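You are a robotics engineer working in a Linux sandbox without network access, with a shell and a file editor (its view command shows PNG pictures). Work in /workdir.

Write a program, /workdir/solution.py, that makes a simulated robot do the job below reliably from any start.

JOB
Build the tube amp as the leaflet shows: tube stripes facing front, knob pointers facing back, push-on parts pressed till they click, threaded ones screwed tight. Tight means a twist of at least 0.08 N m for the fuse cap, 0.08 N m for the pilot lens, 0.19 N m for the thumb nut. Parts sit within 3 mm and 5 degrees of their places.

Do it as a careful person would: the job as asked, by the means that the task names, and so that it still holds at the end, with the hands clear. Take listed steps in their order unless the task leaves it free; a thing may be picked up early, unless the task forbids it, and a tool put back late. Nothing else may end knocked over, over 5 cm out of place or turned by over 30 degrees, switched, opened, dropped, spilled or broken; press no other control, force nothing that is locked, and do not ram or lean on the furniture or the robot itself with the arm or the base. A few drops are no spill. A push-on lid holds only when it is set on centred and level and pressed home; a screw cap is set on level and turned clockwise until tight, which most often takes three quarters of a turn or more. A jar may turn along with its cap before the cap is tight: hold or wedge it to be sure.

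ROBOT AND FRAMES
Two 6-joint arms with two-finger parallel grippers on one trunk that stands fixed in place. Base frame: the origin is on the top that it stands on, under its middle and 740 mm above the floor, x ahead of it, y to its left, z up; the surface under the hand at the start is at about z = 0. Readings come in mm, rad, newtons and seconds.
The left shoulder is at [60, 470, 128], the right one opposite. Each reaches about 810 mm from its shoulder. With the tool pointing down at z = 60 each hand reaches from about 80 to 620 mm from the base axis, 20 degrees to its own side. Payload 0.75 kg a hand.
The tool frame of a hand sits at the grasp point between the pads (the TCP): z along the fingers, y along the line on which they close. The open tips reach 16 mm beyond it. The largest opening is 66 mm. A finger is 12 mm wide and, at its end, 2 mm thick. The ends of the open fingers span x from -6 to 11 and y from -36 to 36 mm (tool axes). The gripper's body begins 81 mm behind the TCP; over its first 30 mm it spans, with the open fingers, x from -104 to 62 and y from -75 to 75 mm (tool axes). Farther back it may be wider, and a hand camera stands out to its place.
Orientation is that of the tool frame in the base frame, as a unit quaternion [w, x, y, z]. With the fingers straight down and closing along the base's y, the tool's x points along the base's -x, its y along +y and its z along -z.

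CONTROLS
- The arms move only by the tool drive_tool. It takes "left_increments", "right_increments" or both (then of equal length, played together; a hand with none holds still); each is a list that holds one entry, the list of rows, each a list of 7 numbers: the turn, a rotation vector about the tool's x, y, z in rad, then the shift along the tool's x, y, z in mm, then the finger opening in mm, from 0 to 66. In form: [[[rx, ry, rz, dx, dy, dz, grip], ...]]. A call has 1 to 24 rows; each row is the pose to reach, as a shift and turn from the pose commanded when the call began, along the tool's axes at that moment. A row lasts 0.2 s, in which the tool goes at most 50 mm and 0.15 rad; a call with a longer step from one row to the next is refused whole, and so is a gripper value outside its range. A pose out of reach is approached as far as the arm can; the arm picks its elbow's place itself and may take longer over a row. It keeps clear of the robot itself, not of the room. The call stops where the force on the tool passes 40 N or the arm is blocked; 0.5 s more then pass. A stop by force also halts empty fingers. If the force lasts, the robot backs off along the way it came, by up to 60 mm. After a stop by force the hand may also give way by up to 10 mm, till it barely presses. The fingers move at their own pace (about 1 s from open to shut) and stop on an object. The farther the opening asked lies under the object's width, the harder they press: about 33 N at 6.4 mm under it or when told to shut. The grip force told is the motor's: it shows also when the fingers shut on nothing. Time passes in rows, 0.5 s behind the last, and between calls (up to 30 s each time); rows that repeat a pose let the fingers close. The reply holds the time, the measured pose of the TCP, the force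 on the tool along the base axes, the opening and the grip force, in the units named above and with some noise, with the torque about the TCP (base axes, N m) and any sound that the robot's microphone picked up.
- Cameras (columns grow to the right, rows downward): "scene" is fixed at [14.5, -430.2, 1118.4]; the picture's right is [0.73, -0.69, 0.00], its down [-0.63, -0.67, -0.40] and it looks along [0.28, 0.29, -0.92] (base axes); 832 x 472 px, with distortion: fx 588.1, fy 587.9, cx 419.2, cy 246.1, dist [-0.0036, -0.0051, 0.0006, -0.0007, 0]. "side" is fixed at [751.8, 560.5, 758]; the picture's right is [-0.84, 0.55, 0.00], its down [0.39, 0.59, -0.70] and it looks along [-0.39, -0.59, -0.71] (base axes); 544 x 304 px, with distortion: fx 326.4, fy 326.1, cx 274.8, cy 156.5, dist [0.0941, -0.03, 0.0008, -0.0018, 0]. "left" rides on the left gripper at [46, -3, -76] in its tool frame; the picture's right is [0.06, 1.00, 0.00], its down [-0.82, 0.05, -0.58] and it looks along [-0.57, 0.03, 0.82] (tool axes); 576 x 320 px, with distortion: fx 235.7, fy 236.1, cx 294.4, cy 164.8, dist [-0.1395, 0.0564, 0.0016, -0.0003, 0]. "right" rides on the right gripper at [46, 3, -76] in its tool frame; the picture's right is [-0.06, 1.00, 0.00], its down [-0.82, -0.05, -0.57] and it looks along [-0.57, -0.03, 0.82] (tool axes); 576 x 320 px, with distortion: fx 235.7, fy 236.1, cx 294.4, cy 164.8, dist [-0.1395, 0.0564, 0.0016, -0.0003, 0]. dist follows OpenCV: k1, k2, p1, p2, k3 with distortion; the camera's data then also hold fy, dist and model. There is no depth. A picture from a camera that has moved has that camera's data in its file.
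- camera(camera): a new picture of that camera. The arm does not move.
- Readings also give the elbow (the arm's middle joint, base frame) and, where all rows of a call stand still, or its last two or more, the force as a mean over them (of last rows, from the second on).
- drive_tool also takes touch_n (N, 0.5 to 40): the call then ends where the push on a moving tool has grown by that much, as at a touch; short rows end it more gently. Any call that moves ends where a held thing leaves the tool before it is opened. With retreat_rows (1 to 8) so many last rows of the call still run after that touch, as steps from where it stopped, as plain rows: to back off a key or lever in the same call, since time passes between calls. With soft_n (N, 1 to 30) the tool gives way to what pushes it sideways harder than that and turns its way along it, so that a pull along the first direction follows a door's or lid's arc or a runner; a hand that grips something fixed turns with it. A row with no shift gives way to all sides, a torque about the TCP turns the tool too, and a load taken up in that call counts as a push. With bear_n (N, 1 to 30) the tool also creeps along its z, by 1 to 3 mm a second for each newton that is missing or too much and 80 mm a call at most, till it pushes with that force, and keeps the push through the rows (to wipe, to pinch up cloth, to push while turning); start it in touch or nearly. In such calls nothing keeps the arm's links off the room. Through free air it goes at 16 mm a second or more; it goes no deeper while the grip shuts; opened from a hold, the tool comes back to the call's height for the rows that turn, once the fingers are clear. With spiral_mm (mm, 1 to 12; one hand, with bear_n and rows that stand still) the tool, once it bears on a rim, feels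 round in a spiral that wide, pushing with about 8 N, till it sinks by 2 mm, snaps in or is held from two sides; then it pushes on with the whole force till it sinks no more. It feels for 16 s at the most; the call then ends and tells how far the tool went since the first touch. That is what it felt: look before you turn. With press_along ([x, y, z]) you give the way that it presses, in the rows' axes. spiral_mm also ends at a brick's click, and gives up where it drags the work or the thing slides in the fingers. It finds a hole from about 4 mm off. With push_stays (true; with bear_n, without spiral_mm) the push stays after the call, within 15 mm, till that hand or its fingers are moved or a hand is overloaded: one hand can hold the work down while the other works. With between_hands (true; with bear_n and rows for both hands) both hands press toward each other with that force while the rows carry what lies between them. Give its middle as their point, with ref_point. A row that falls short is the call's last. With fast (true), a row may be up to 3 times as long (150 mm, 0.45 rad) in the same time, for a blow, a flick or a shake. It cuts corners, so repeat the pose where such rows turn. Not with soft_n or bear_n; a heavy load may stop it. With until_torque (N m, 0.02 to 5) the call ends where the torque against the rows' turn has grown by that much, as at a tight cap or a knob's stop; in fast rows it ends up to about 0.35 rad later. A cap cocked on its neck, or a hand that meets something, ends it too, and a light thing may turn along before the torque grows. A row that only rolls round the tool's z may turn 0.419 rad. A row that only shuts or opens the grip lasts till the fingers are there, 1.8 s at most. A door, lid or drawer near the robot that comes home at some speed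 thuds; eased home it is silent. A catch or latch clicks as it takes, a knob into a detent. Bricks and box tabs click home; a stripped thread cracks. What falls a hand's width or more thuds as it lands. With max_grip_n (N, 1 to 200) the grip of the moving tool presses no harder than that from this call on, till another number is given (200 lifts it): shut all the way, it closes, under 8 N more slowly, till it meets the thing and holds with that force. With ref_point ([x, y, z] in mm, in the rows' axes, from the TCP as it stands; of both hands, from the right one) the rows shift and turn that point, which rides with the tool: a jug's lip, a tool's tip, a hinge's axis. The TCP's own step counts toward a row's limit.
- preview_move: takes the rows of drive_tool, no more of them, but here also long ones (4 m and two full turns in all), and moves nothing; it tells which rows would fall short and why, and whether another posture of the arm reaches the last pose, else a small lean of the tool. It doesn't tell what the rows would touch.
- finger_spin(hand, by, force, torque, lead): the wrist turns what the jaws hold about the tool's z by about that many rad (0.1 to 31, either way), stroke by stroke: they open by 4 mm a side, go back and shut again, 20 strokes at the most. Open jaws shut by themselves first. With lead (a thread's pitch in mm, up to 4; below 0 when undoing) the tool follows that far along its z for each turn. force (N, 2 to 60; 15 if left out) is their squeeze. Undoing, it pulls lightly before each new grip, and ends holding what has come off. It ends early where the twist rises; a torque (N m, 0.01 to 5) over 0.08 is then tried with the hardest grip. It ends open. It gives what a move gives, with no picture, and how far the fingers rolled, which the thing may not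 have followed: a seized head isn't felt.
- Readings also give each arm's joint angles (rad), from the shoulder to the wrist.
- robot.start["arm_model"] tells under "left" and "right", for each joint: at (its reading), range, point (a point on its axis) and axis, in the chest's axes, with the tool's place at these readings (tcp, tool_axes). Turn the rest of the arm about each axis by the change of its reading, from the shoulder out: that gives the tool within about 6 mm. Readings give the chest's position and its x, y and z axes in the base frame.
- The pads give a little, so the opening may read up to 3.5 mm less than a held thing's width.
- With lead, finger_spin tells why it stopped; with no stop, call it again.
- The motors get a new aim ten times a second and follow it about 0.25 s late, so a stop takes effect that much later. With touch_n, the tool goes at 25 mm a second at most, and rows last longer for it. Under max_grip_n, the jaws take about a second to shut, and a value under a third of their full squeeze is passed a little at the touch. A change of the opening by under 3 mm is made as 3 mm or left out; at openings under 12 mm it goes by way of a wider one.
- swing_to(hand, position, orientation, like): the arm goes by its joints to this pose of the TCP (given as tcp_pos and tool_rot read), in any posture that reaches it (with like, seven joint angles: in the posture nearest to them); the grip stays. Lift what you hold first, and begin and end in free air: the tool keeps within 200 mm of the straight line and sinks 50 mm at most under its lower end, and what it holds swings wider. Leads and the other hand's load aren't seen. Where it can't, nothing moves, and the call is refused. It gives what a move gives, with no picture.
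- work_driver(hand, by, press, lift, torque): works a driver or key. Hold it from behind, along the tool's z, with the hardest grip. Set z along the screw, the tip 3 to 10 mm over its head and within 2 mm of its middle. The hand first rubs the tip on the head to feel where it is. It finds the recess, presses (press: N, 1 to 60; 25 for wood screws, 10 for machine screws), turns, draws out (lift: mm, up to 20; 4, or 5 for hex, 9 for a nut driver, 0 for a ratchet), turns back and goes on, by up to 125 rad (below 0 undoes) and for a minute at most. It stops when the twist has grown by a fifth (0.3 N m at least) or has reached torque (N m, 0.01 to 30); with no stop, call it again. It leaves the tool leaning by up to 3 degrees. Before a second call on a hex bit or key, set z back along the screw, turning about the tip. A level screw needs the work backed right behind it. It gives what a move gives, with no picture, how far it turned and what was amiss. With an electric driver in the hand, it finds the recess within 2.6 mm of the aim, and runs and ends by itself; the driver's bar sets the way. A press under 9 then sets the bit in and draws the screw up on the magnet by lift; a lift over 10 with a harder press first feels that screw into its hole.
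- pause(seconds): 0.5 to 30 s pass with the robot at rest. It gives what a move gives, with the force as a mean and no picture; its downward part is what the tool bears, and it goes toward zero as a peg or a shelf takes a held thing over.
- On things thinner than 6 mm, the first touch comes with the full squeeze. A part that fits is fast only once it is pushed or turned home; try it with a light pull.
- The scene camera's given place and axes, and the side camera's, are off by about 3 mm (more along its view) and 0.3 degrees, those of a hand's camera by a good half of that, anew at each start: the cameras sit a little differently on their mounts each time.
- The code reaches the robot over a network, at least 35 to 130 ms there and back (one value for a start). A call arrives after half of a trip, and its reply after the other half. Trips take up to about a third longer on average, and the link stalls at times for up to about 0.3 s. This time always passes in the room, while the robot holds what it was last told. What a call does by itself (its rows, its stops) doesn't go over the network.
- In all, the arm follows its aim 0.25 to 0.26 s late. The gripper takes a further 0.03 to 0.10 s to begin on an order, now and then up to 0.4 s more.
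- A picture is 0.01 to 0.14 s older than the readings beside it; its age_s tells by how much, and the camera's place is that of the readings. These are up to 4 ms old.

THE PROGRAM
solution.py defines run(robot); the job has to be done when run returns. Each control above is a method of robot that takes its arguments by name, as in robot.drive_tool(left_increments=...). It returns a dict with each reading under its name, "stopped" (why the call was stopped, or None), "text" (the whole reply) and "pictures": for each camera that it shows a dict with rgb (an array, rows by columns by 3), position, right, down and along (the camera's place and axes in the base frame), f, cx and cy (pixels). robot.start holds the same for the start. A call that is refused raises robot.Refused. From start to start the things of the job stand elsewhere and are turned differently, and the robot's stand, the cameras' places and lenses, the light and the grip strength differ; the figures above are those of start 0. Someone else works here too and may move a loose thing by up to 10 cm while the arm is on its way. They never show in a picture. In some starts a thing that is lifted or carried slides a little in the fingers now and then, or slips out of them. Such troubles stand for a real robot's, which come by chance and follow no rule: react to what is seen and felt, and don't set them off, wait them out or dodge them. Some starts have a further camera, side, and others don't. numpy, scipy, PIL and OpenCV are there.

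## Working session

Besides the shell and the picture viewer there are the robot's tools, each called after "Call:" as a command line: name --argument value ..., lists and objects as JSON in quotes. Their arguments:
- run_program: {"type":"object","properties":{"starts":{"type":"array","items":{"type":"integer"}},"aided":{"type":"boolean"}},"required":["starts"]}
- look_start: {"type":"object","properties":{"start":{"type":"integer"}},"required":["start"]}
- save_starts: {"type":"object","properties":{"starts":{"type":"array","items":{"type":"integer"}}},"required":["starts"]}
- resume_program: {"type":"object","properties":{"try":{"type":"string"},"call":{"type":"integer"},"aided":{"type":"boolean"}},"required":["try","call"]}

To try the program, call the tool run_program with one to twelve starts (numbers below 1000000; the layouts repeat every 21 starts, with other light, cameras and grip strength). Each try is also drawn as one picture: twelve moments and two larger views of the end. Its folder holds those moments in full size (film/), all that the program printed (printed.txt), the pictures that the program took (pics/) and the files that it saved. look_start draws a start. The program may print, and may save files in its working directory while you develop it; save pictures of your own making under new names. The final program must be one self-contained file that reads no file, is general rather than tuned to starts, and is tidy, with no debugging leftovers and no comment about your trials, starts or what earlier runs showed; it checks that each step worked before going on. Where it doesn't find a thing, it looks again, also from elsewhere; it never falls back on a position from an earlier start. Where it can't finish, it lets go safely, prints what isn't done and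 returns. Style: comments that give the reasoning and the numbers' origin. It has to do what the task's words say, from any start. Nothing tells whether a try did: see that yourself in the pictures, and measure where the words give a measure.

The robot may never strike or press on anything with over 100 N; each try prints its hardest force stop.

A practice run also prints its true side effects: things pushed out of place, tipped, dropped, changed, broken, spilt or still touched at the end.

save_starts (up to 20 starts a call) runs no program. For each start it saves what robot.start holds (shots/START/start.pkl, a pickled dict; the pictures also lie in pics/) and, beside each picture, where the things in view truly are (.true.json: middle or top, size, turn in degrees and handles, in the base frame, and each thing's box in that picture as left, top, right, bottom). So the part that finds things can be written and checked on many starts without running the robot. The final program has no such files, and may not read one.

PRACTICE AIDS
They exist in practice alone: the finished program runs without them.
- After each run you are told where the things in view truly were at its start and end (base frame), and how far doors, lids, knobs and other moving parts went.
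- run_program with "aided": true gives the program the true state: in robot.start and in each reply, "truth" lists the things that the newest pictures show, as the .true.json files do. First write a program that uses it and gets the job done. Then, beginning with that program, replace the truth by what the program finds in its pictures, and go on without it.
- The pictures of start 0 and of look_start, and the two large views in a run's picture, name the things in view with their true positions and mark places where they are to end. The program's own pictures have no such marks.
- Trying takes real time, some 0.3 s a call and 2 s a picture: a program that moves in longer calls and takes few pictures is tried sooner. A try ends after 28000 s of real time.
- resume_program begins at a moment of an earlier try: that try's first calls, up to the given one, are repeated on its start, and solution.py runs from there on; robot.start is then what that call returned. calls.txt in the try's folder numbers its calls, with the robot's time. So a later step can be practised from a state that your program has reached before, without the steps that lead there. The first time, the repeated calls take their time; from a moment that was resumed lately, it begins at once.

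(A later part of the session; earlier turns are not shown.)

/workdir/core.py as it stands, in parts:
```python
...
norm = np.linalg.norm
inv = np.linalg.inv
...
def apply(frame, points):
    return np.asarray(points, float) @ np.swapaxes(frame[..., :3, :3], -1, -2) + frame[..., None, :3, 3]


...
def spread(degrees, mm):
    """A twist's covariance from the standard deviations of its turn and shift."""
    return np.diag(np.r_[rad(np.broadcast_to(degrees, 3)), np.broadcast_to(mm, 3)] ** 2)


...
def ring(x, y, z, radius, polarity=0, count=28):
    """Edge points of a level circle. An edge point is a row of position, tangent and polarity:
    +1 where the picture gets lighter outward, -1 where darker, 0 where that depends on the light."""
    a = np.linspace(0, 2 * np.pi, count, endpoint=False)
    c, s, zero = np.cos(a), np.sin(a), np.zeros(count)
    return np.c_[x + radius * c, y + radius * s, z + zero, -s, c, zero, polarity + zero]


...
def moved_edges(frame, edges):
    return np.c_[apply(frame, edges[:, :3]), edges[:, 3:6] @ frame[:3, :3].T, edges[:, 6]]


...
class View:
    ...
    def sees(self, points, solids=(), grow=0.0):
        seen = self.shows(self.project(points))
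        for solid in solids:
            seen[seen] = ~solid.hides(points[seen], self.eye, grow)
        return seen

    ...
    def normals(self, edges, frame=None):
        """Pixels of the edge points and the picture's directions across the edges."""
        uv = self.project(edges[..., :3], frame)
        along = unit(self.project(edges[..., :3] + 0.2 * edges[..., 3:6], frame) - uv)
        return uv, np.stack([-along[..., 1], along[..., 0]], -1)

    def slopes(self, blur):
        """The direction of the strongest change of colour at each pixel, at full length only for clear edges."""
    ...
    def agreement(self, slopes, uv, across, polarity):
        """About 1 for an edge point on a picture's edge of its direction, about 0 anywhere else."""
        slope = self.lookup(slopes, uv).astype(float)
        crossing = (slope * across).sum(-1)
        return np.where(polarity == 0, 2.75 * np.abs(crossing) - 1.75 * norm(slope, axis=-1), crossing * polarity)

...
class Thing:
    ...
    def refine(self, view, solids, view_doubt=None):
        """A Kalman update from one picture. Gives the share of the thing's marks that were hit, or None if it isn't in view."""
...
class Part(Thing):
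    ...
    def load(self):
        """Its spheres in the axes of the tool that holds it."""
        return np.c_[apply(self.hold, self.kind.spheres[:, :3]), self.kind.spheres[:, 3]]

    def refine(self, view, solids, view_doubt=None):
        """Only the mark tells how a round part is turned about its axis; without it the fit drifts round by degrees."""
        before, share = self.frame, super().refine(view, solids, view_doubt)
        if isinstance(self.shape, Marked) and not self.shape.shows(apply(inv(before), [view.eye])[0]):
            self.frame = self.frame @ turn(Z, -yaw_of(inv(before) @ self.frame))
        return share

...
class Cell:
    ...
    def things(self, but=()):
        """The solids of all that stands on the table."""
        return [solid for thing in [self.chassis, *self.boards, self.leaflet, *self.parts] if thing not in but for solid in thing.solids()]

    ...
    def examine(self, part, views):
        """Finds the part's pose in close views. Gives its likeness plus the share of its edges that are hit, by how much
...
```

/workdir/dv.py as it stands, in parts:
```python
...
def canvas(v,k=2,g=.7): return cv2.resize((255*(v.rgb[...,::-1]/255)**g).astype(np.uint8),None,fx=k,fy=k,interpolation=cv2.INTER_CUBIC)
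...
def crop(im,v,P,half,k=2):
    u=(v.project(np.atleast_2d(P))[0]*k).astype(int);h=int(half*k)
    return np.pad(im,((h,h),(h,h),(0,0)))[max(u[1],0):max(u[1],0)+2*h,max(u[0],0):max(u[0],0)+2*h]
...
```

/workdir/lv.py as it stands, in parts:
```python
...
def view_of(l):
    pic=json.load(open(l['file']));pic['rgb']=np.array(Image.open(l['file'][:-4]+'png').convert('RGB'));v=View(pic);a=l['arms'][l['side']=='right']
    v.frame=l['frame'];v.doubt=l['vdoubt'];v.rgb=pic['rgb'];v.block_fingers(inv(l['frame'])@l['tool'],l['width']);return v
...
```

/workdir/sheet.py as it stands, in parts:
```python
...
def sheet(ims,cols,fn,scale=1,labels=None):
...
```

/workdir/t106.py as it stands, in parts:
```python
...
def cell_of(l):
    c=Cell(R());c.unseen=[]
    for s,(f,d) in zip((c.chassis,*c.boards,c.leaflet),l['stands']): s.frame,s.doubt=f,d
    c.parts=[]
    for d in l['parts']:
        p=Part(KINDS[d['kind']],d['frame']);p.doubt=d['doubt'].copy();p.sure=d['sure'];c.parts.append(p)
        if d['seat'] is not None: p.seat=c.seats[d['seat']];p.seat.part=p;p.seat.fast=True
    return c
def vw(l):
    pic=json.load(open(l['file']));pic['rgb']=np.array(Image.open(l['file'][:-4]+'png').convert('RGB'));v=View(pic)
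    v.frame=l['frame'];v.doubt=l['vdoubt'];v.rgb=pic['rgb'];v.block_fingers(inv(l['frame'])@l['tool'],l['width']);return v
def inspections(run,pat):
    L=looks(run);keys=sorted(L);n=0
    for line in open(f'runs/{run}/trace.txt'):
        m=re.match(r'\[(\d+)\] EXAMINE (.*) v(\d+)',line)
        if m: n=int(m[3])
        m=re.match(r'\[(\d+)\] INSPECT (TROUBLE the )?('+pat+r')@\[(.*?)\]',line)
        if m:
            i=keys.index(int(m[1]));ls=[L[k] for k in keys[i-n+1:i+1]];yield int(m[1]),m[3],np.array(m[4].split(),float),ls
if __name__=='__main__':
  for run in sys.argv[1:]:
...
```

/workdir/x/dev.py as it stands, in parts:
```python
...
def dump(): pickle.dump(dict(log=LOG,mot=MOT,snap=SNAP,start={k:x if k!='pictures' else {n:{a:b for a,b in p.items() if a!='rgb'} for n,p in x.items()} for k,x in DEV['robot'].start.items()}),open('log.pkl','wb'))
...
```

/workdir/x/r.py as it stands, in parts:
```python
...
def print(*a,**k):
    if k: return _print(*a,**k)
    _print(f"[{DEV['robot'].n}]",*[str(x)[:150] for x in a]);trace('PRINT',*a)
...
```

View /workdir/v/a.png

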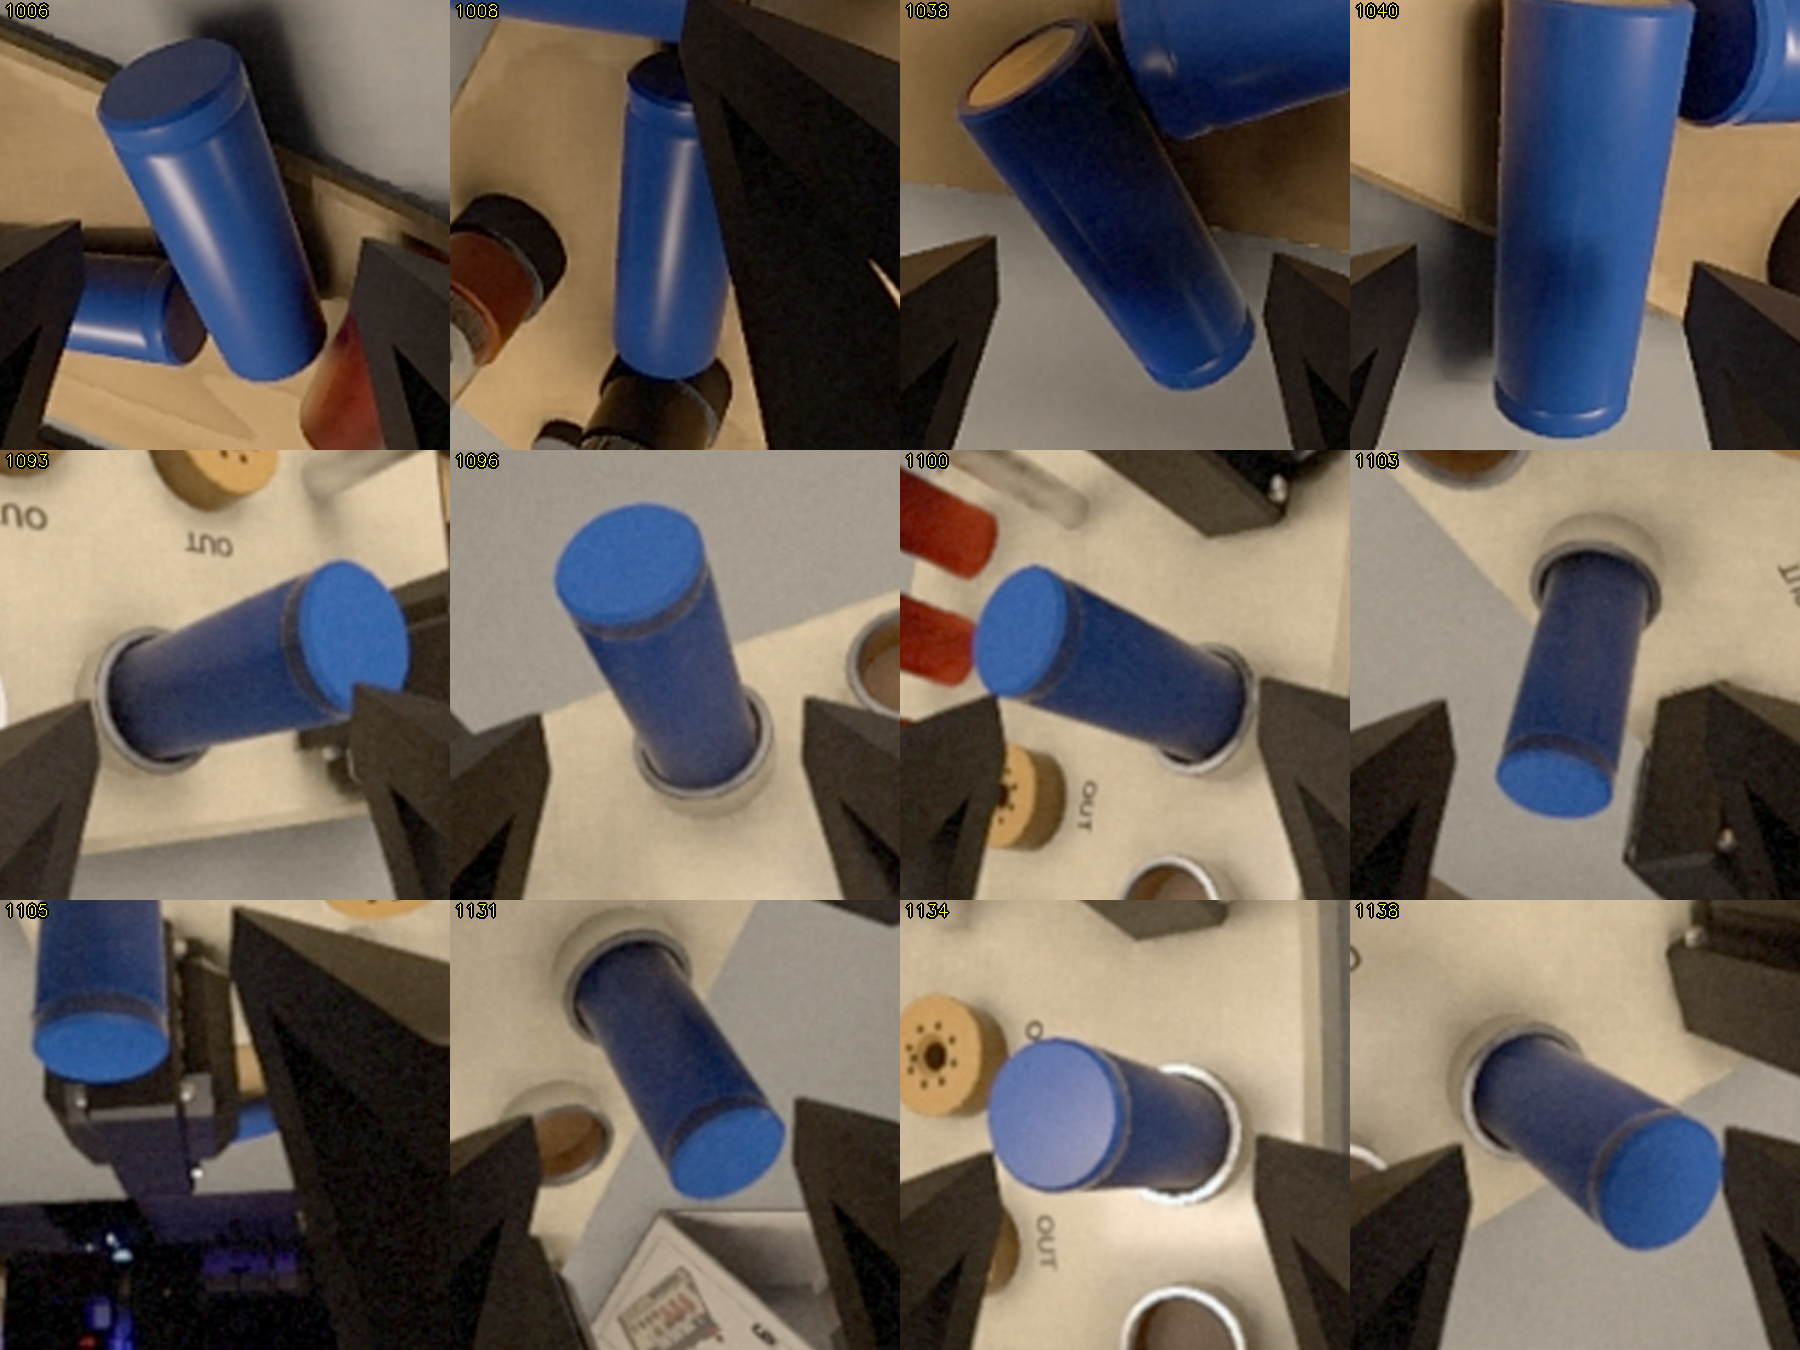

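```bash
cd /workdir && cat src/g_plan.py
```

```text
# ------------------------------------------------------------------------------------------------
# Choosing arm and grasp, and a place to set a part down on where no one grasp will do
# ------------------------------------------------------------------------------------------------

HOVER = 14.0  # how far a part or the finger tips stay above what they are to meet, till a picture has been taken
PUSH_GAP = 3.0  # how far behind a part the tips come down to push it


@dataclass
class Move:
    cost: float
    arm: Arm
    grasp: np.ndarray  # the tool's pose in the part's frame
    seat: Seat
    spin: np.ndarray  # the part's pose in the seat's frame
    stroke: float = 0.0  # how far the hand can then turn it clockwise


def rise_for(kind, frame, tools):
    """How far the open hand must go up for its tips to clear a part in this pose."""
    top = (apply(frame, kind.spheres[:, :3])[:, 2] + kind.spheres[:, 3]).max()
    return top + HOVER - (place_of(tools) + TIP * axis_of(tools))[..., 2]


def strokes(costs):
    """For each grasp: through how many spins the hand can turn on clockwise."""
    free, steps = np.isfinite(costs), 0
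    for step in range(1, costs.shape[-1]):
        free = free & np.isfinite(np.roll(costs, step, -1))
        steps = steps + free
    return steps


def links(first, second):
    """The cost of one grasp in two poses, by the part's spin in the second: spins x arms x grips x grasp's spins."""
    return np.array([first + np.roll(second, -spin, -1) for spin in range(first.shape[-1])])


def levelling(frame):
    """The spin about its axis from which grasps are tabled for a part in this pose, so that some close level."""
    return turn(Z, np.arctan2(-frame[2, 1], -frame[2, 0]) * (abs(frame[2, 2]) < 0.98))


class Planner:
    def __init__(self, cell):
        self.cell = cell
        self.snags = []  # the tool's poses where the present step has gone wrong before

    def shyness(self, tools):
        """A cost for being placed and turned like one of the snags, so that the next try is another one."""
        twists = [twist_between(snag, tools) / [0.6, 0.6, 0.6, 25, 25, 100] for snag in self.snags]
        return sum(1.5 * np.exp(-(twist ** 2).sum(-1)) for twist in twists)

    def costs(self, part, frame, depth=0.0, wanted=True, grasps=None):
        """What each grasp of the part in this pose costs, by arm, grip and spin. The cost is infinite where an arm
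        can't come straight down to it. It grows with the hand's tilt, near things and joint limits, for
        a stretched arm, whose height is hard to set, and where a neighbour hides the part from the camera."""
        cell, kind = self.cell, part.kind
        grasps = kind.grasps if grasps is None else grasps
        tools = frame @ grasps
        tilt, slant = angle_between(axis_of(tools), -Z), np.abs(tools[..., 2, 1])
        costs, solids = np.full((2, *tilt.shape), np.inf), cell.furniture + cell.things([part])
        for arm, cost, chosen in zip(cell.arms, costs, np.broadcast_to(wanted & (tilt < rad(68)) & (slant < 0.55), costs.shape)):
            heights = np.array([0, 0.3, 1])[:, None] * np.maximum(rise_for(kind, frame, tools[chosen]), depth + HOVER)
            joints = arm.joints_for(shift(z=heights) @ tools[chosen])
            slack, gap = joint_slack(joints).min(0), np.zeros(chosen.sum())
            free = (slack > 0) & (np.ptp(joints, axis=0).max(-1) < 1)
            for stage in joints[::-1]:
                gap[free] = cell.gaps(arm, stage[free], kind.opening, solids)
                free &= gap > 1
            cost[chosen] = np.where(free, 0.5 * (tilt[chosen] / rad(45)) ** 2 + (slant[chosen] / 0.35) ** 2
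                                    + np.maximum(1 - gap / 6, 0) ** 2 + np.maximum(1 - slack / 0.2, 0) ** 2
                                    + np.maximum(2.1 - 2 * joints[0, :, 2], 0) ** 2, np.inf)
        if not depth:
            core = apply(frame, [kind.core * Z])[0]
            eyes = place_of(shift(z=rise_for(kind, frame, tools)) @ tools @ cell.arms[0].mount)
            costs += 2 * np.any([solid.hides(eyes, core) for solid in solids if solid.half.min() > 5 and solid.distance(core) > 0], 0)
        off_middle = 0 if kind.round else np.abs(grasps[..., 0, 3]) / 150  # the guard would hang askew
        return costs + off_middle + self.shyness(tools)

    def ease(self, part, frame):
        """The cost of the best grasp of the part in this pose."""
        return self.costs(part, frame @ levelling(frame)).min()

    def seat_costs(self, part, seat, frame):
        """The costs in a socket count double, and a thread wants long strokes. Also gives those, in rad."""
        costs = 2 * self.costs(part, frame, seat.depth * (part.seat is None))
        # A camera that looks along a long part's axis sees neither its lower end nor how it leans.
        sights = apply(part.kind.grasps, [place_of(self.cell.arms[0].mount)])[..., 0, :]
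        costs += (part.kind.height > 30) * 1.5 * np.maximum(1 - np.hypot(sights[..., 0], sights[..., 1]) / 60, 0)
        turns = strokes(costs) * 2 * np.pi / part.kind.spins
        return costs + seat.threaded * 2.5 / (turns + 0.3), turns

    def best(self, part, costs, seat, spins, turns=None):
        """The cheapest move among the links with these spins."""
        kind, costs = part.kind, costs[spins]
        costs = costs + self.cell.random.uniform(0, 0.05, costs.shape)  # so that a second try differs from the first
        spin, arm, grip, around = np.unravel_index(costs.argmin(), costs.shape)
        stroke = 0 if turns is None else turns[arm, grip, (around + spins[spin]) % kind.spins]
        return Move(costs.min(), self.cell.arms[arm], kind.grasps[grip, around], seat, kind.spun(spins[spin]), stroke)

    def stopovers(self, part, pitch):
        """Free places for setting the part down with its axis at this angle from the vertical."""
        cell, kind, others = self.cell, part.kind, self.cell.obstacles([part])
        rings = [] if pitch else [ring for ring in cell.rings(kind) if kind.fits_among(cell.loose_solids([part]), ring.frame, 1)]
        if not pitch and kind.sections[0][2] < 0.3 * kind.core:  # it doesn't stand safely on its stem
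            return rings
        places = cell.places(FIELD_X, FIELD_Y)
        reach = np.ones((int(kind.size / 2) + 3,) * 2)
        flat = cv2.erode(places[..., 2], reach) == cv2.dilate(places[..., 2], reach)
        places = places[::4, ::4][(flat & (places[..., 2] < PLATE))[::4, ::4]]
        room = np.min([solid.distance(places + 15 * Z) for solid in others], 0)
        out = np.array([norm(places - arm.shoulder, axis=1) for arm in cell.arms])
        merits = np.where((room > kind.size * np.sin(pitch) + 30) & (out.min(0) > 250), np.minimum(room, 90) - out.max(0) / 10, -np.inf)
        frames, yaws = [], np.arange(0, 360, 60 if np.sin(pitch) > 0.1 else 360)
        while np.isfinite(merits).any() and len(frames) < max(6 * len(yaws), 10):
            place = places[merits.argmax()]
            merits[norm(places - place, axis=1) < 80] = -np.inf
            rests = turn(Z, rad(yaws + 30 * (len(frames) % 12 == 6))) @ turn(Y, pitch)
            frames += list(pose(place + kind.rest_height(pitch) * Z) @ rests @ shift(z=-kind.core))
        return rings + [Seat(kind, None, frame) for frame in frames]

    def plan(self, part, seat):
        """The next move: to the seat if a good grasp fits both ends, else to where the part can be taken anew."""
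        kind, spins, level = part.kind, np.arange(part.kind.spins), levelling(part.frame)
        here = self.costs(part, part.frame @ level)
        there, turns = self.seat_costs(part, seat, seat.frame @ level)
        move = self.best(part, links(here, there), seat, spins[:1] if kind.marked else spins, turns)
        move.cost = move.cost if part.oriented else np.inf

        wanted = np.isfinite(here + np.zeros_like(there)).any(-1, keepdims=True) | np.isfinite(there).any(-1, keepdims=True)
        # Upright is best. What is upside down and hemmed in may first have to go to a freer place as it is.
        upright = np.full(here.shape, np.inf)
        for pitch, enough in ((0, 3), (np.pi / 2, 8), (angle_between(axis_of(part.frame), Z), 99)):
            for stop in self.stopovers(part, pitch) if move.cost > enough else ():
                between = self.costs(part, stop.frame, stop.depth, wanted)
                onward = links(there, between).min((1, 2, 3))
                if not part.oriented:  # the mark must come round to the other side
                    onward = 4 + (stop.frame @ kind.spun(spins))[:, :3, 1] @ (part.frame @ level)[:3, 1] + 6 * pitch
                # Where two moves won't do either, the part should get upright, or to where it can be set upright.
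                upright = upright if pitch else np.minimum(upright, between)
                detour = 20 + 3 * pitch + min(links(upright, between).min(), 5) / 2 + self.cell.random.uniform(0, 0.5)
                onward = np.minimum(onward if kind.marked else np.full(kind.spins, onward.min()), detour)
                way = self.best(part, links(here, between) + 1.5 + onward[:, None, None, None], stop, spins)
                move = min(move, way, key=lambda option: option.cost)
        if np.isinf(move.cost):
            raise Trouble(f"no way is found to bring the {kind.name} to its place")
        move.grasp, move.spin = level @ move.grasp, (level if move.seat is seat else np.eye(4)) @ move.spin @ inv(level)
        return move

    def plan_aside(self, arm):
        """The move that sets the held part down as it is now held: best where it came from, unless that is a seat of the chassis."""
        part, moves = arm.part, []
        spins = part.kind.spun(np.arange(part.kind.spins))
        stops = [(50 * (part.origin in self.cell.seats), part.origin)]
        stops += [(1 + pitch, stop) for pitch in (0, np.pi / 2) for stop in self.stopovers(part, pitch)]
        for handicap, stop in stops:
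            costs = self.costs(part, stop.frame, stop.depth, grasps=spins[None] @ inv(part.hold))[self.cell.arms.index(arm), 0]
            moves.append(Move(handicap + costs.min(), arm, inv(part.hold), stop, spins[costs.argmin()]))
        return min(moves, key=lambda move: move.cost)

    def plan_stroke(self, part):
        """The grasp from which a threaded part can best be turned on."""
        costs, turns = self.seat_costs(part, part.seat, part.frame)
        move = self.best(part, costs[None], part.seat, [0], turns)
        if np.isinf(move.cost):
            raise Trouble(f"no arm can turn the {part.kind.name}")
        return move

    def plan_press(self, part, opening):
        """The pose in which the finger tips best stand on top of a seated part. Gives arm, pose and the point of touch."""
        cell, leans = self.cell, rad(np.arange(-60, 61, 10))
        points = np.array([(PAD - 6 * np.sign(lean), 0, TIP) for lean in leans])  # a leaning tip stands on its lower edge
        tools = (part.seat.frame @ shift(z=part.kind.height) @ turn(Z, rad(np.arange(0, 360, 15)))[:, None]
                 @ turn(Y, leans) @ HAND_DOWN @ pose(-points))
        options = []
        for arm in cell.arms:
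            joints = arm.joints_for(shift(z=[0, 2 * HOVER])[:, None, None] @ tools)
            slack = joint_slack(joints).min(0)
            for at in zip(*np.nonzero(slack > 0)):
                gap = cell.gaps(arm, joints[0][at], opening, cell.furniture + cell.things([part]))
                cost = 2 * leans[at[1]] ** 2 + max(1 - gap / 8, 0) ** 2 + max(1 - slack[at] / 0.3, 0) ** 2 + self.shyness(tools[at])
                options += [(cost, arm, tools[at], points[at[1]])] * bool(gap > 1)
        if not options:
            raise Trouble(f"no arm can press on the {part.kind.name}")
        return min(options, key=lambda option: option[0])[1:]

    def pushes(self, part, floor):
        """Ways and lengths by which the part can slide to where it is easier to take, the best first."""
        kind, (x, y, z) = part.kind, axis_of(part.frame)
        others = self.cell.obstacles([part]) + [board.solids()[0] for board in self.cell.boards if floor < BOARD_TOP]
        lengths, options = np.arange(0, 91, 5), []
        for step in range(8):
            way = turn(Z, np.arctan2(y, x) + step * np.pi / 4)[:3, 0]
            gaps = clearance(others, apply(pose(np.outer(lengths, way)) @ part.frame, kind.spheres[:, :3]), kind.spheres[:, 3])
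            level = self.cell.floors(part.core + np.outer(lengths + 5, way))[:, 2] == floor  # it must not fall off a board
            rolls = abs(z) < 0.2 and step % 4 > 0  # pushed from the side, what lies flat may roll anywhere
            for length in lengths[np.cumprod(level & (gaps > min(gaps[0], 1) - 1.5)) > 0][3::3]:
                ease = max(self.ease(part, pose(slid * way) @ part.frame) for slid in (length - 4, length + 2))
                # Where no push promises a grasp, any one at least makes the part lie differently.
                options.append((min(ease, self.cell.random.uniform(20, 25)) + length / 100 + 3 * rolls, way, length))
        return [option[1:] for option in sorted(options, key=lambda option: option[0])]

    def plan_push(self, part):
        """A push with the shut finger tips that frees a wedged part. Gives the arm, the tool's first pose and the shift."""
        cell, arm, fingers = self.cell, self.cell.nearest_arm(part.core), hand_spheres(0)[:2 * len(FINGER_SPHERES)]
        x, y, floor = cell.floors(part.core[None])[0]
        solids, backs = cell.furniture + cell.things([part]), np.arange(8, part.kind.size + 40, 1.5)
        for way, length in self.pushes(part, floor)[:20]:
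            # The hand's spin, its lean about x and y, its offset to the side and its lift are drawn at random, then round the best ones.
            draws, push = cell.random.normal(0, [2, 0.4, 0.4, 2, 8], (1200, 5)), (length + PUSH_GAP) * way
            for _ in range(4):
                # The lower the tips the better, but between a round part and a wall there is room only higher up.
                lifts = np.minimum(np.abs(draws[:, 4]), max(min(part.core[2] - floor, 16), 3))
                hands = (pose(np.outer(draws[:, 3], np.cross(Z, way)) + np.outer(lifts, Z), rotation(draws[:, 1:4] * [1, 1, 0]))
                         @ turn(Z, draws[:, 0]))
                tools = pose((x, y, floor + 6) - np.outer(backs, way))[:, None] @ hands @ HAND_DOWN @ shift(-PAD, 0, -TIP)
                back = (clearance(part.solids(), apply(tools, fingers[:, :3]), fingers[:, 3]) > PUSH_GAP).argmax(0)
                tools = tools[back, np.arange(len(draws))]
                joints = arm.joints_for(pose([0 * Z, push / 2, push, 20 * Z, 60 * Z, push + 60 * Z])[:, None] @ tools)
                free = (joint_slack(joints).min(0) > 0.05) & (np.ptp(joints, axis=0).max(-1) < 1) & (back > 0)
                gap = np.full(len(draws), -99.0)
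                gap[free] = cell.gaps(arm, joints[:, free], 0, solids).min(0)
                costs = (backs[back] / 10 + ((draws[:, 1:] / [1, 1, 6, 12]) ** 2).sum(1) + 6 * np.maximum(1 - gap / 6, 0) ** 2
                         + self.shyness(tools))
                draws = np.repeat(draws[np.argsort(costs)[:15]], 25, 0) + cell.random.normal(0, [0.15, 0.05, 0.05, 1, 1.5], (375, 5))
            if gap[costs.argmin()] > 1:
                return arm, tools[costs.argmin()], push
        raise Trouble(f"the fingers find no room at the {part.kind.name}")
```

```bash
cd /workdir && for r in 043 044 045; do for d in runs/${r}_start*; do echo -n "$(basename $d): "; grep -E "EXAMINE capacitor|INSPECT.*capacitor" $d/trace.txt | awk '/EXAMINE/{l=$0} /INSPECT/{print l}' | sed 's/.*capacitor //' | tr -d ',' | sed 's/ 100\]/]/' | head -8 | tr '\n' ' '; echo; done; done; echo; for r in 044 045; do for d in runs/${r}_start*; do echo -n "$(basename $d): "; grep -E "EXAMINE shield|INSPECT.*shield" $d/trace.txt | awk '/EXAMINE/{l=$0} /INSPECT/{print l}' | sed 's/.*shield //' | tr -d ',' | sed 's/ 100\]/]/' | head -8 | tr '\n' ' '; echo; done; done
```

```text
043_start193: v2 [167 16] v2 [143 11] 
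043_start194: v2 [161 15] v3 [159 9] 
043_start196: v4 [156 5] v4 [157 1] v4 [159 2] v4 [157 4] v2 [136 9] v2 [165 15] v2 [163 9] v2 [147 8] 
043_start197: v2 [161 9] v2 [163 13] v2 [164 12] v2 [148 8] 
043_start199: v4 [166 0] v2 [166 11] v2 [166 12] 
043_start202: v2 [166 9] v2 [165 8] v2 [164 13] v2 [160 6] v2 [152 11] 
043_start209: v2 [155 14] v2 [159 10] v2 [155 11] 
043_start212: v2 [166 6] v2 [154 7] v2 [158 11] 
044_start210: v2 [142 8] v2 [159 12] v4 [159 1] v2 [164 12] 
044_start211: v3 [156 6] v2 [150 24] 
044_start213: v4 [160 4] v4 [173 1] v2 [155 13] v2 [168 13] 
044_start216: v2 [163 9] v4 [163 2] v2 [160 9] v2 [166 17] v2 [162 14] 
044_start217: v2 [165 8] v2 [144 6] v2 [163 10] v2 [155 8] v2 [145 12] 
044_start219: 
044_start221: v2 [166 7] v2 [169 10] v2 [160 16] 
044_start230: v2 [152 8] v2 [147 12] v2 [152 11] v2 [144 9] v2 [149 10] 
045_start210: v2 [154 8] v2 [157 14] v3 [148 6] v2 [164 9] 
045_start219: v3 [160 8] v2 [161 10] v2 [168 10] 
045_start222: v2 [162 18] v4 [160 8] 
045_start224: v4 [152 1] v2 [151 9] v2 [156 6] v4 [167 5] 
045_start225: v2 [132 10] v2 [132 12] v2 [138 11] v2 [155 12] v2 [164 10] 
045_start226: v2 [158 8] v2 [153 8] v2 [149 10] v2 [169 13] v2 [135 9] v2 [156 9] 
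045_start227: v2 [137 10] v2 [141 8] v2 [161 12] 
045_start228: v2 [160 5] v2 [155 6] v5 [94 55] v4 [112 48] v3 [112 48] v2 [113 53] v2 [121 52] v5 [115 49] 

044_start210: v2 [164 8] v3 [150 8] v2 [139 12] 
044_start211: v2 [155 11] v2 [140 10] v2 [156 44] v2 [148 11] v2 [151 50] 
044_start213: v2 [161 10] v2 [159 12] v2 [167 10] v2 [172 7] v2 [172 7] 
044_start216: v2 [153 11] v2 [141 13] v4 [143 3] v2 [155 10] v2 [145 10] 
044_start217: v2 [159 11] v2 [155 11] v2 [156 10] v2 [159 23] v2 [153 12] v2 [154 11] 
044_start219: 
044_start221: v2 [152 13] v2 [153 8] v2 [152 13] v2 [156 12] v2 [160 7] 
044_start230: v3 [156 9] v2 [146 9] v3 [64 1] v2 [147 5] v2 [157 8] v2 [146 12] v2 [151 10] v2 [146 11] 
045_start210: v2 [150 6] v2 [155 10] v2 [152 12] 
045_start219: v2 [152 7] v2 [154 13] v2 [156 11] 
045_start222: v2 [164 5] v2 [170 10] v2 [142 7] v2 [147 12] v2 [159 12] v2 [158 9] v2 [155 12] v2 [172 9] 
045_start224: v2 [156 8] v2 [164 6] v2 [171 8] v2 [162 9] v2 [147 13] v2 [155 12] 
045_start225: v2 [159 6] v2 [168 7] v2 [166 10] v2 [154 6] 
045_start226: v2 [153 10] v2 [168 8] v2 [164 5] v2 [165 9] v2 [151 8] v2 [146 9] v2 [165 6] 
045_start227: v2 [148 14] v2 [151 9] v2 [167 9] v2 [149 5] 
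045_start228: v3 [162 5] v2 [149 12] v2 [152 8] v2 [148 11] v2 [155 13] v2 [151 8] v2 [151 13] 
```

```bash
cd /workdir && cat > t111.py <<'EOF'
# dataset of inspections of cans; profile of edges along the wall
from t106 import *
import glob,os
if __name__=='__main__':
  D=[]
  for d in sorted(glob.glob('runs/04[345]_start*')+glob.glob('runs/040_start*')):
    run=os.path.basename(d)
    try:
        for call,name,at,ls in inspections(run,'capacitor|shield|small tube|thumb nut|knob'): D.append((run,call,name,at,ls))
    except Exception as e: print(run,repr(e))
  pickle.dump(D,open('/tmp/insp.pkl','wb'));print(len(D),{n:sum(d[2]==n for d in D) for n in set(d[2] for d in D)})
EOF
python3 t111.py; cat > t112.py <<'EOF'
from t106 import *
D=pickle.load(open('/tmp/insp.pkl','rb'))
for kindname,zs in(('capacitor',np.arange(0,77,0.5)),('shield',np.arange(0,63,0.5))):
  acc=[]
  for run,call,name,at,ls in D:
    if name!=kindname or run.endswith('228'): continue
    c=cell_of(ls[-1]);p=min([p for p in c.parts if p.kind.name==name],key=lambda p:norm(p.core-at))
    if norm(p.core-at)>6: continue
    V=[vw(l) for l in ls];sc,lead,_=c.examine(p,V)
    if lead<0.07 or sc<1.4: continue
    for v in V:
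        pp=Part(p.kind,p.frame);pp.doubt=spread(1,1);pp.refine(v,c.things([p]),spread(.01,.01))
        e=apply(inv(pp.frame),[v.eye])[0];a=np.arctan2(e[1],e[0]);row=[]
        for z in zs:
            R=p.kind.sections[0][2]-.2;E=ring(0,0,z,R,0,60);E=E[np.cos(np.arctan2(E[:,1],E[:,0])-a)>.55];E=moved_edges(pp.frame,E)
            uv,ac=v.normals(E);ok=v.sees(E[:,:3],c.things([p]));row.append(v.agreement(v.slopes(1.0),uv,ac,E[:,6])[ok].mean() if ok.sum()>5 else np.nan)
        acc.append(row)
    if len(acc)>50: break
  m=np.nanmean(acc,0);print(kindname,len(acc));print(' '.join(f'{z}:{100*x:.0f}' for z,x in zip(zs,m)))
EOF
time python3 t112.py
```

```text
628 {'shield': 170, 'small tube': 101, 'capacitor': 136, 'knob': 131, 'thumb nut': 90}
capacitor 52
0.0:77 0.5:76 1.0:75 1.5:71 2.0:62 2.5:54 3.0:45 3.5:35 4.0:26 4.5:17 5.0:8 5.5:7 6.0:9 6.5:12 7.0:9 7.5:8 8.0:1 8.5:-6 9.0:-16 9.5:-23 10.0:-28 10.5:-31 11.0:-32 11.5:-30 12.0:-28 12.5:-27 13.0:-25 13.5:-24 14.0:-23 14.5:-24 15.0:-23 15.5:-21 16.0:-19 16.5:-19 17.0:-19 17.5:-19 18.0:-19 18.5:-21 19.0:-21 19.5:-21 20.0:-21 20.5:-21 21.0:-21 21.5:-22 22.0:-21 22.5:-22 23.0:-22 23.5:-22 24.0:-24 24.5:-24 25.0:-24 25.5:-24 26.0:-22 26.5:-22 27.0:-22 27.5:-20 28.0:-20 28.5:-20 29.0:-20 29.5:-21 30.0:-21 30.5:-21 31.0:-23 31.5:-23 32.0:-23 32.5:-22 33.0:-22 33.5:-22 34.0:-22 34.5:-22 35.0:-21 35.5:-22 36.0:-21 36.5:-21 37.0:-21 37.5:-20 38.0:-20 38.5:-19 39.0:-19 39.5:-19 40.0:-18 40.5:-18 41.0:-18 41.5:-18 42.0:-18 42.5:-18 43.0:-19 43.5:-19 44.0:-20 44.5:-19 45.0:-18 45.5:-18 46.0:-17 46.5:-17 47.0:-17 47.5:-17 48.0:-17 48.5:-18 49.0:-18 49.5:-18 50.0:-18 50.5:-17 51.0:-17 51.5:-17 52.0:-17 52.5:-16 53.0:-16 53.5:-17 54.0:-18 54.5:-18 55.0:-19 55.5:-20 56.0:-20 56.5:-18 57.0:-17 57.5:-17 58.0:-18 58.5:-19 59.0:-19 59.5:-20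 60.0:-20 60.5:-20 61.0:-21 61.5:-20 62.0:-20 62.5:-20 63.0:-20 63.5:-20 64.0:-20 64.5:-21 65.0:-22 65.5:-20 66.0:-21 66.5:-20 67.0:-20 67.5:-20 68.0:-20 68.5:-20 69.0:-19 69.5:-17 70.0:-14 70.5:-11 71.0:-7 71.5:-2 72.0:3 72.5:11 73.0:23 73.5:34 74.0:47 74.5:57 75.0:69 75.5:75 76.0:80 76.5:81
shield 52
0.0:87 0.5:82 1.0:73 1.5:58 2.0:36 2.5:21 3.0:11 3.5:6 4.0:4 4.5:2 5.0:1 5.5:-0 6.0:-3 6.5:-3 7.0:-5 7.5:-6 8.0:-9 8.5:-12 9.0:-13 9.5:-16 10.0:-18 10.5:-22 11.0:-23 11.5:-25 12.0:-26 12.5:-28 13.0:-27 13.5:-26 14.0:-26 14.5:-26 15.0:-25 15.5:-25 16.0:-24 16.5:-23 17.0:-24 17.5:-24 18.0:-24 18.5:-25 19.0:-25 19.5:-26 20.0:-25 20.5:-25 21.0:-24 21.5:-24 22.0:-24 22.5:-24 23.0:-25 23.5:-25 24.0:-26 24.5:-25 25.0:-25 25.5:-25 26.0:-25 26.5:-26 27.0:-27 27.5:-27 28.0:-27 28.5:-27 29.0:-28 29.5:-29 30.0:-28 30.5:-29 31.0:-29 31.5:-29 32.0:-28 32.5:-29 33.0:-28 33.5:-28 34.0:-29 34.5:-29 35.0:-28 35.5:-29 36.0:-29 36.5:-28 37.0:-28 37.5:-28 38.0:-29 38.5:-29 39.0:-29 39.5:-30 40.0:-31 40.5:-30 41.0:-31 41.5:-30 42.0:-31 42.5:-32 43.0:-32 43.5:-32 44.0:-32 44.5:-33 45.0:-32 45.5:-31 46.0:-31 46.5:-30 47.0:-29 47.5:-29 48.0:-29 48.5:-30 49.0:-30 49.5:-30 50.0:-29 50.5:-28 51.0:-29 51.5:-28 52.0:-28 52.5:-27 53.0:-26 53.5:-26 54.0:-24 54.5:-24 55.0:-22 55.5:-19 56.0:-14 56.5:-9 57.0:-4 57.5:2 58.0:8 58.5:9 59.0:11 59.5:13 60.0:14 60.5:16 61.0:20 61.5:24 62.0:32 62.5:43
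real	1m56.083s
user	1m53.571s
sys	0m0.704s
```

```bash
cd /workdir && cat > t113.py <<'EOF'
from t106 import *
D=pickle.load(open('/tmp/insp.pkl','rb'));kind=sys.argv[1];ims=[];lab=[]
rng=np.random.default_rng(int(sys.argv[2]))
for i in rng.permutation(len(D)):
    run,call,name,at,ls=D[i]
    if name!=kind: continue
    for l in ls[:2]:
        v=view_of(l);im=canvas(v,2);ims.append(crop(im,v,at,66,2));lab.append(f"{run[-3:]} {l['call']}")
    if len(ims)>=30: break
sheet(ims,6,'v/a.png',1,lab)
EOF
python3 t113.py shield 1; cp v/a.png v/b.png; python3 t113.py capacitor 1
```

```text
(no output)
```

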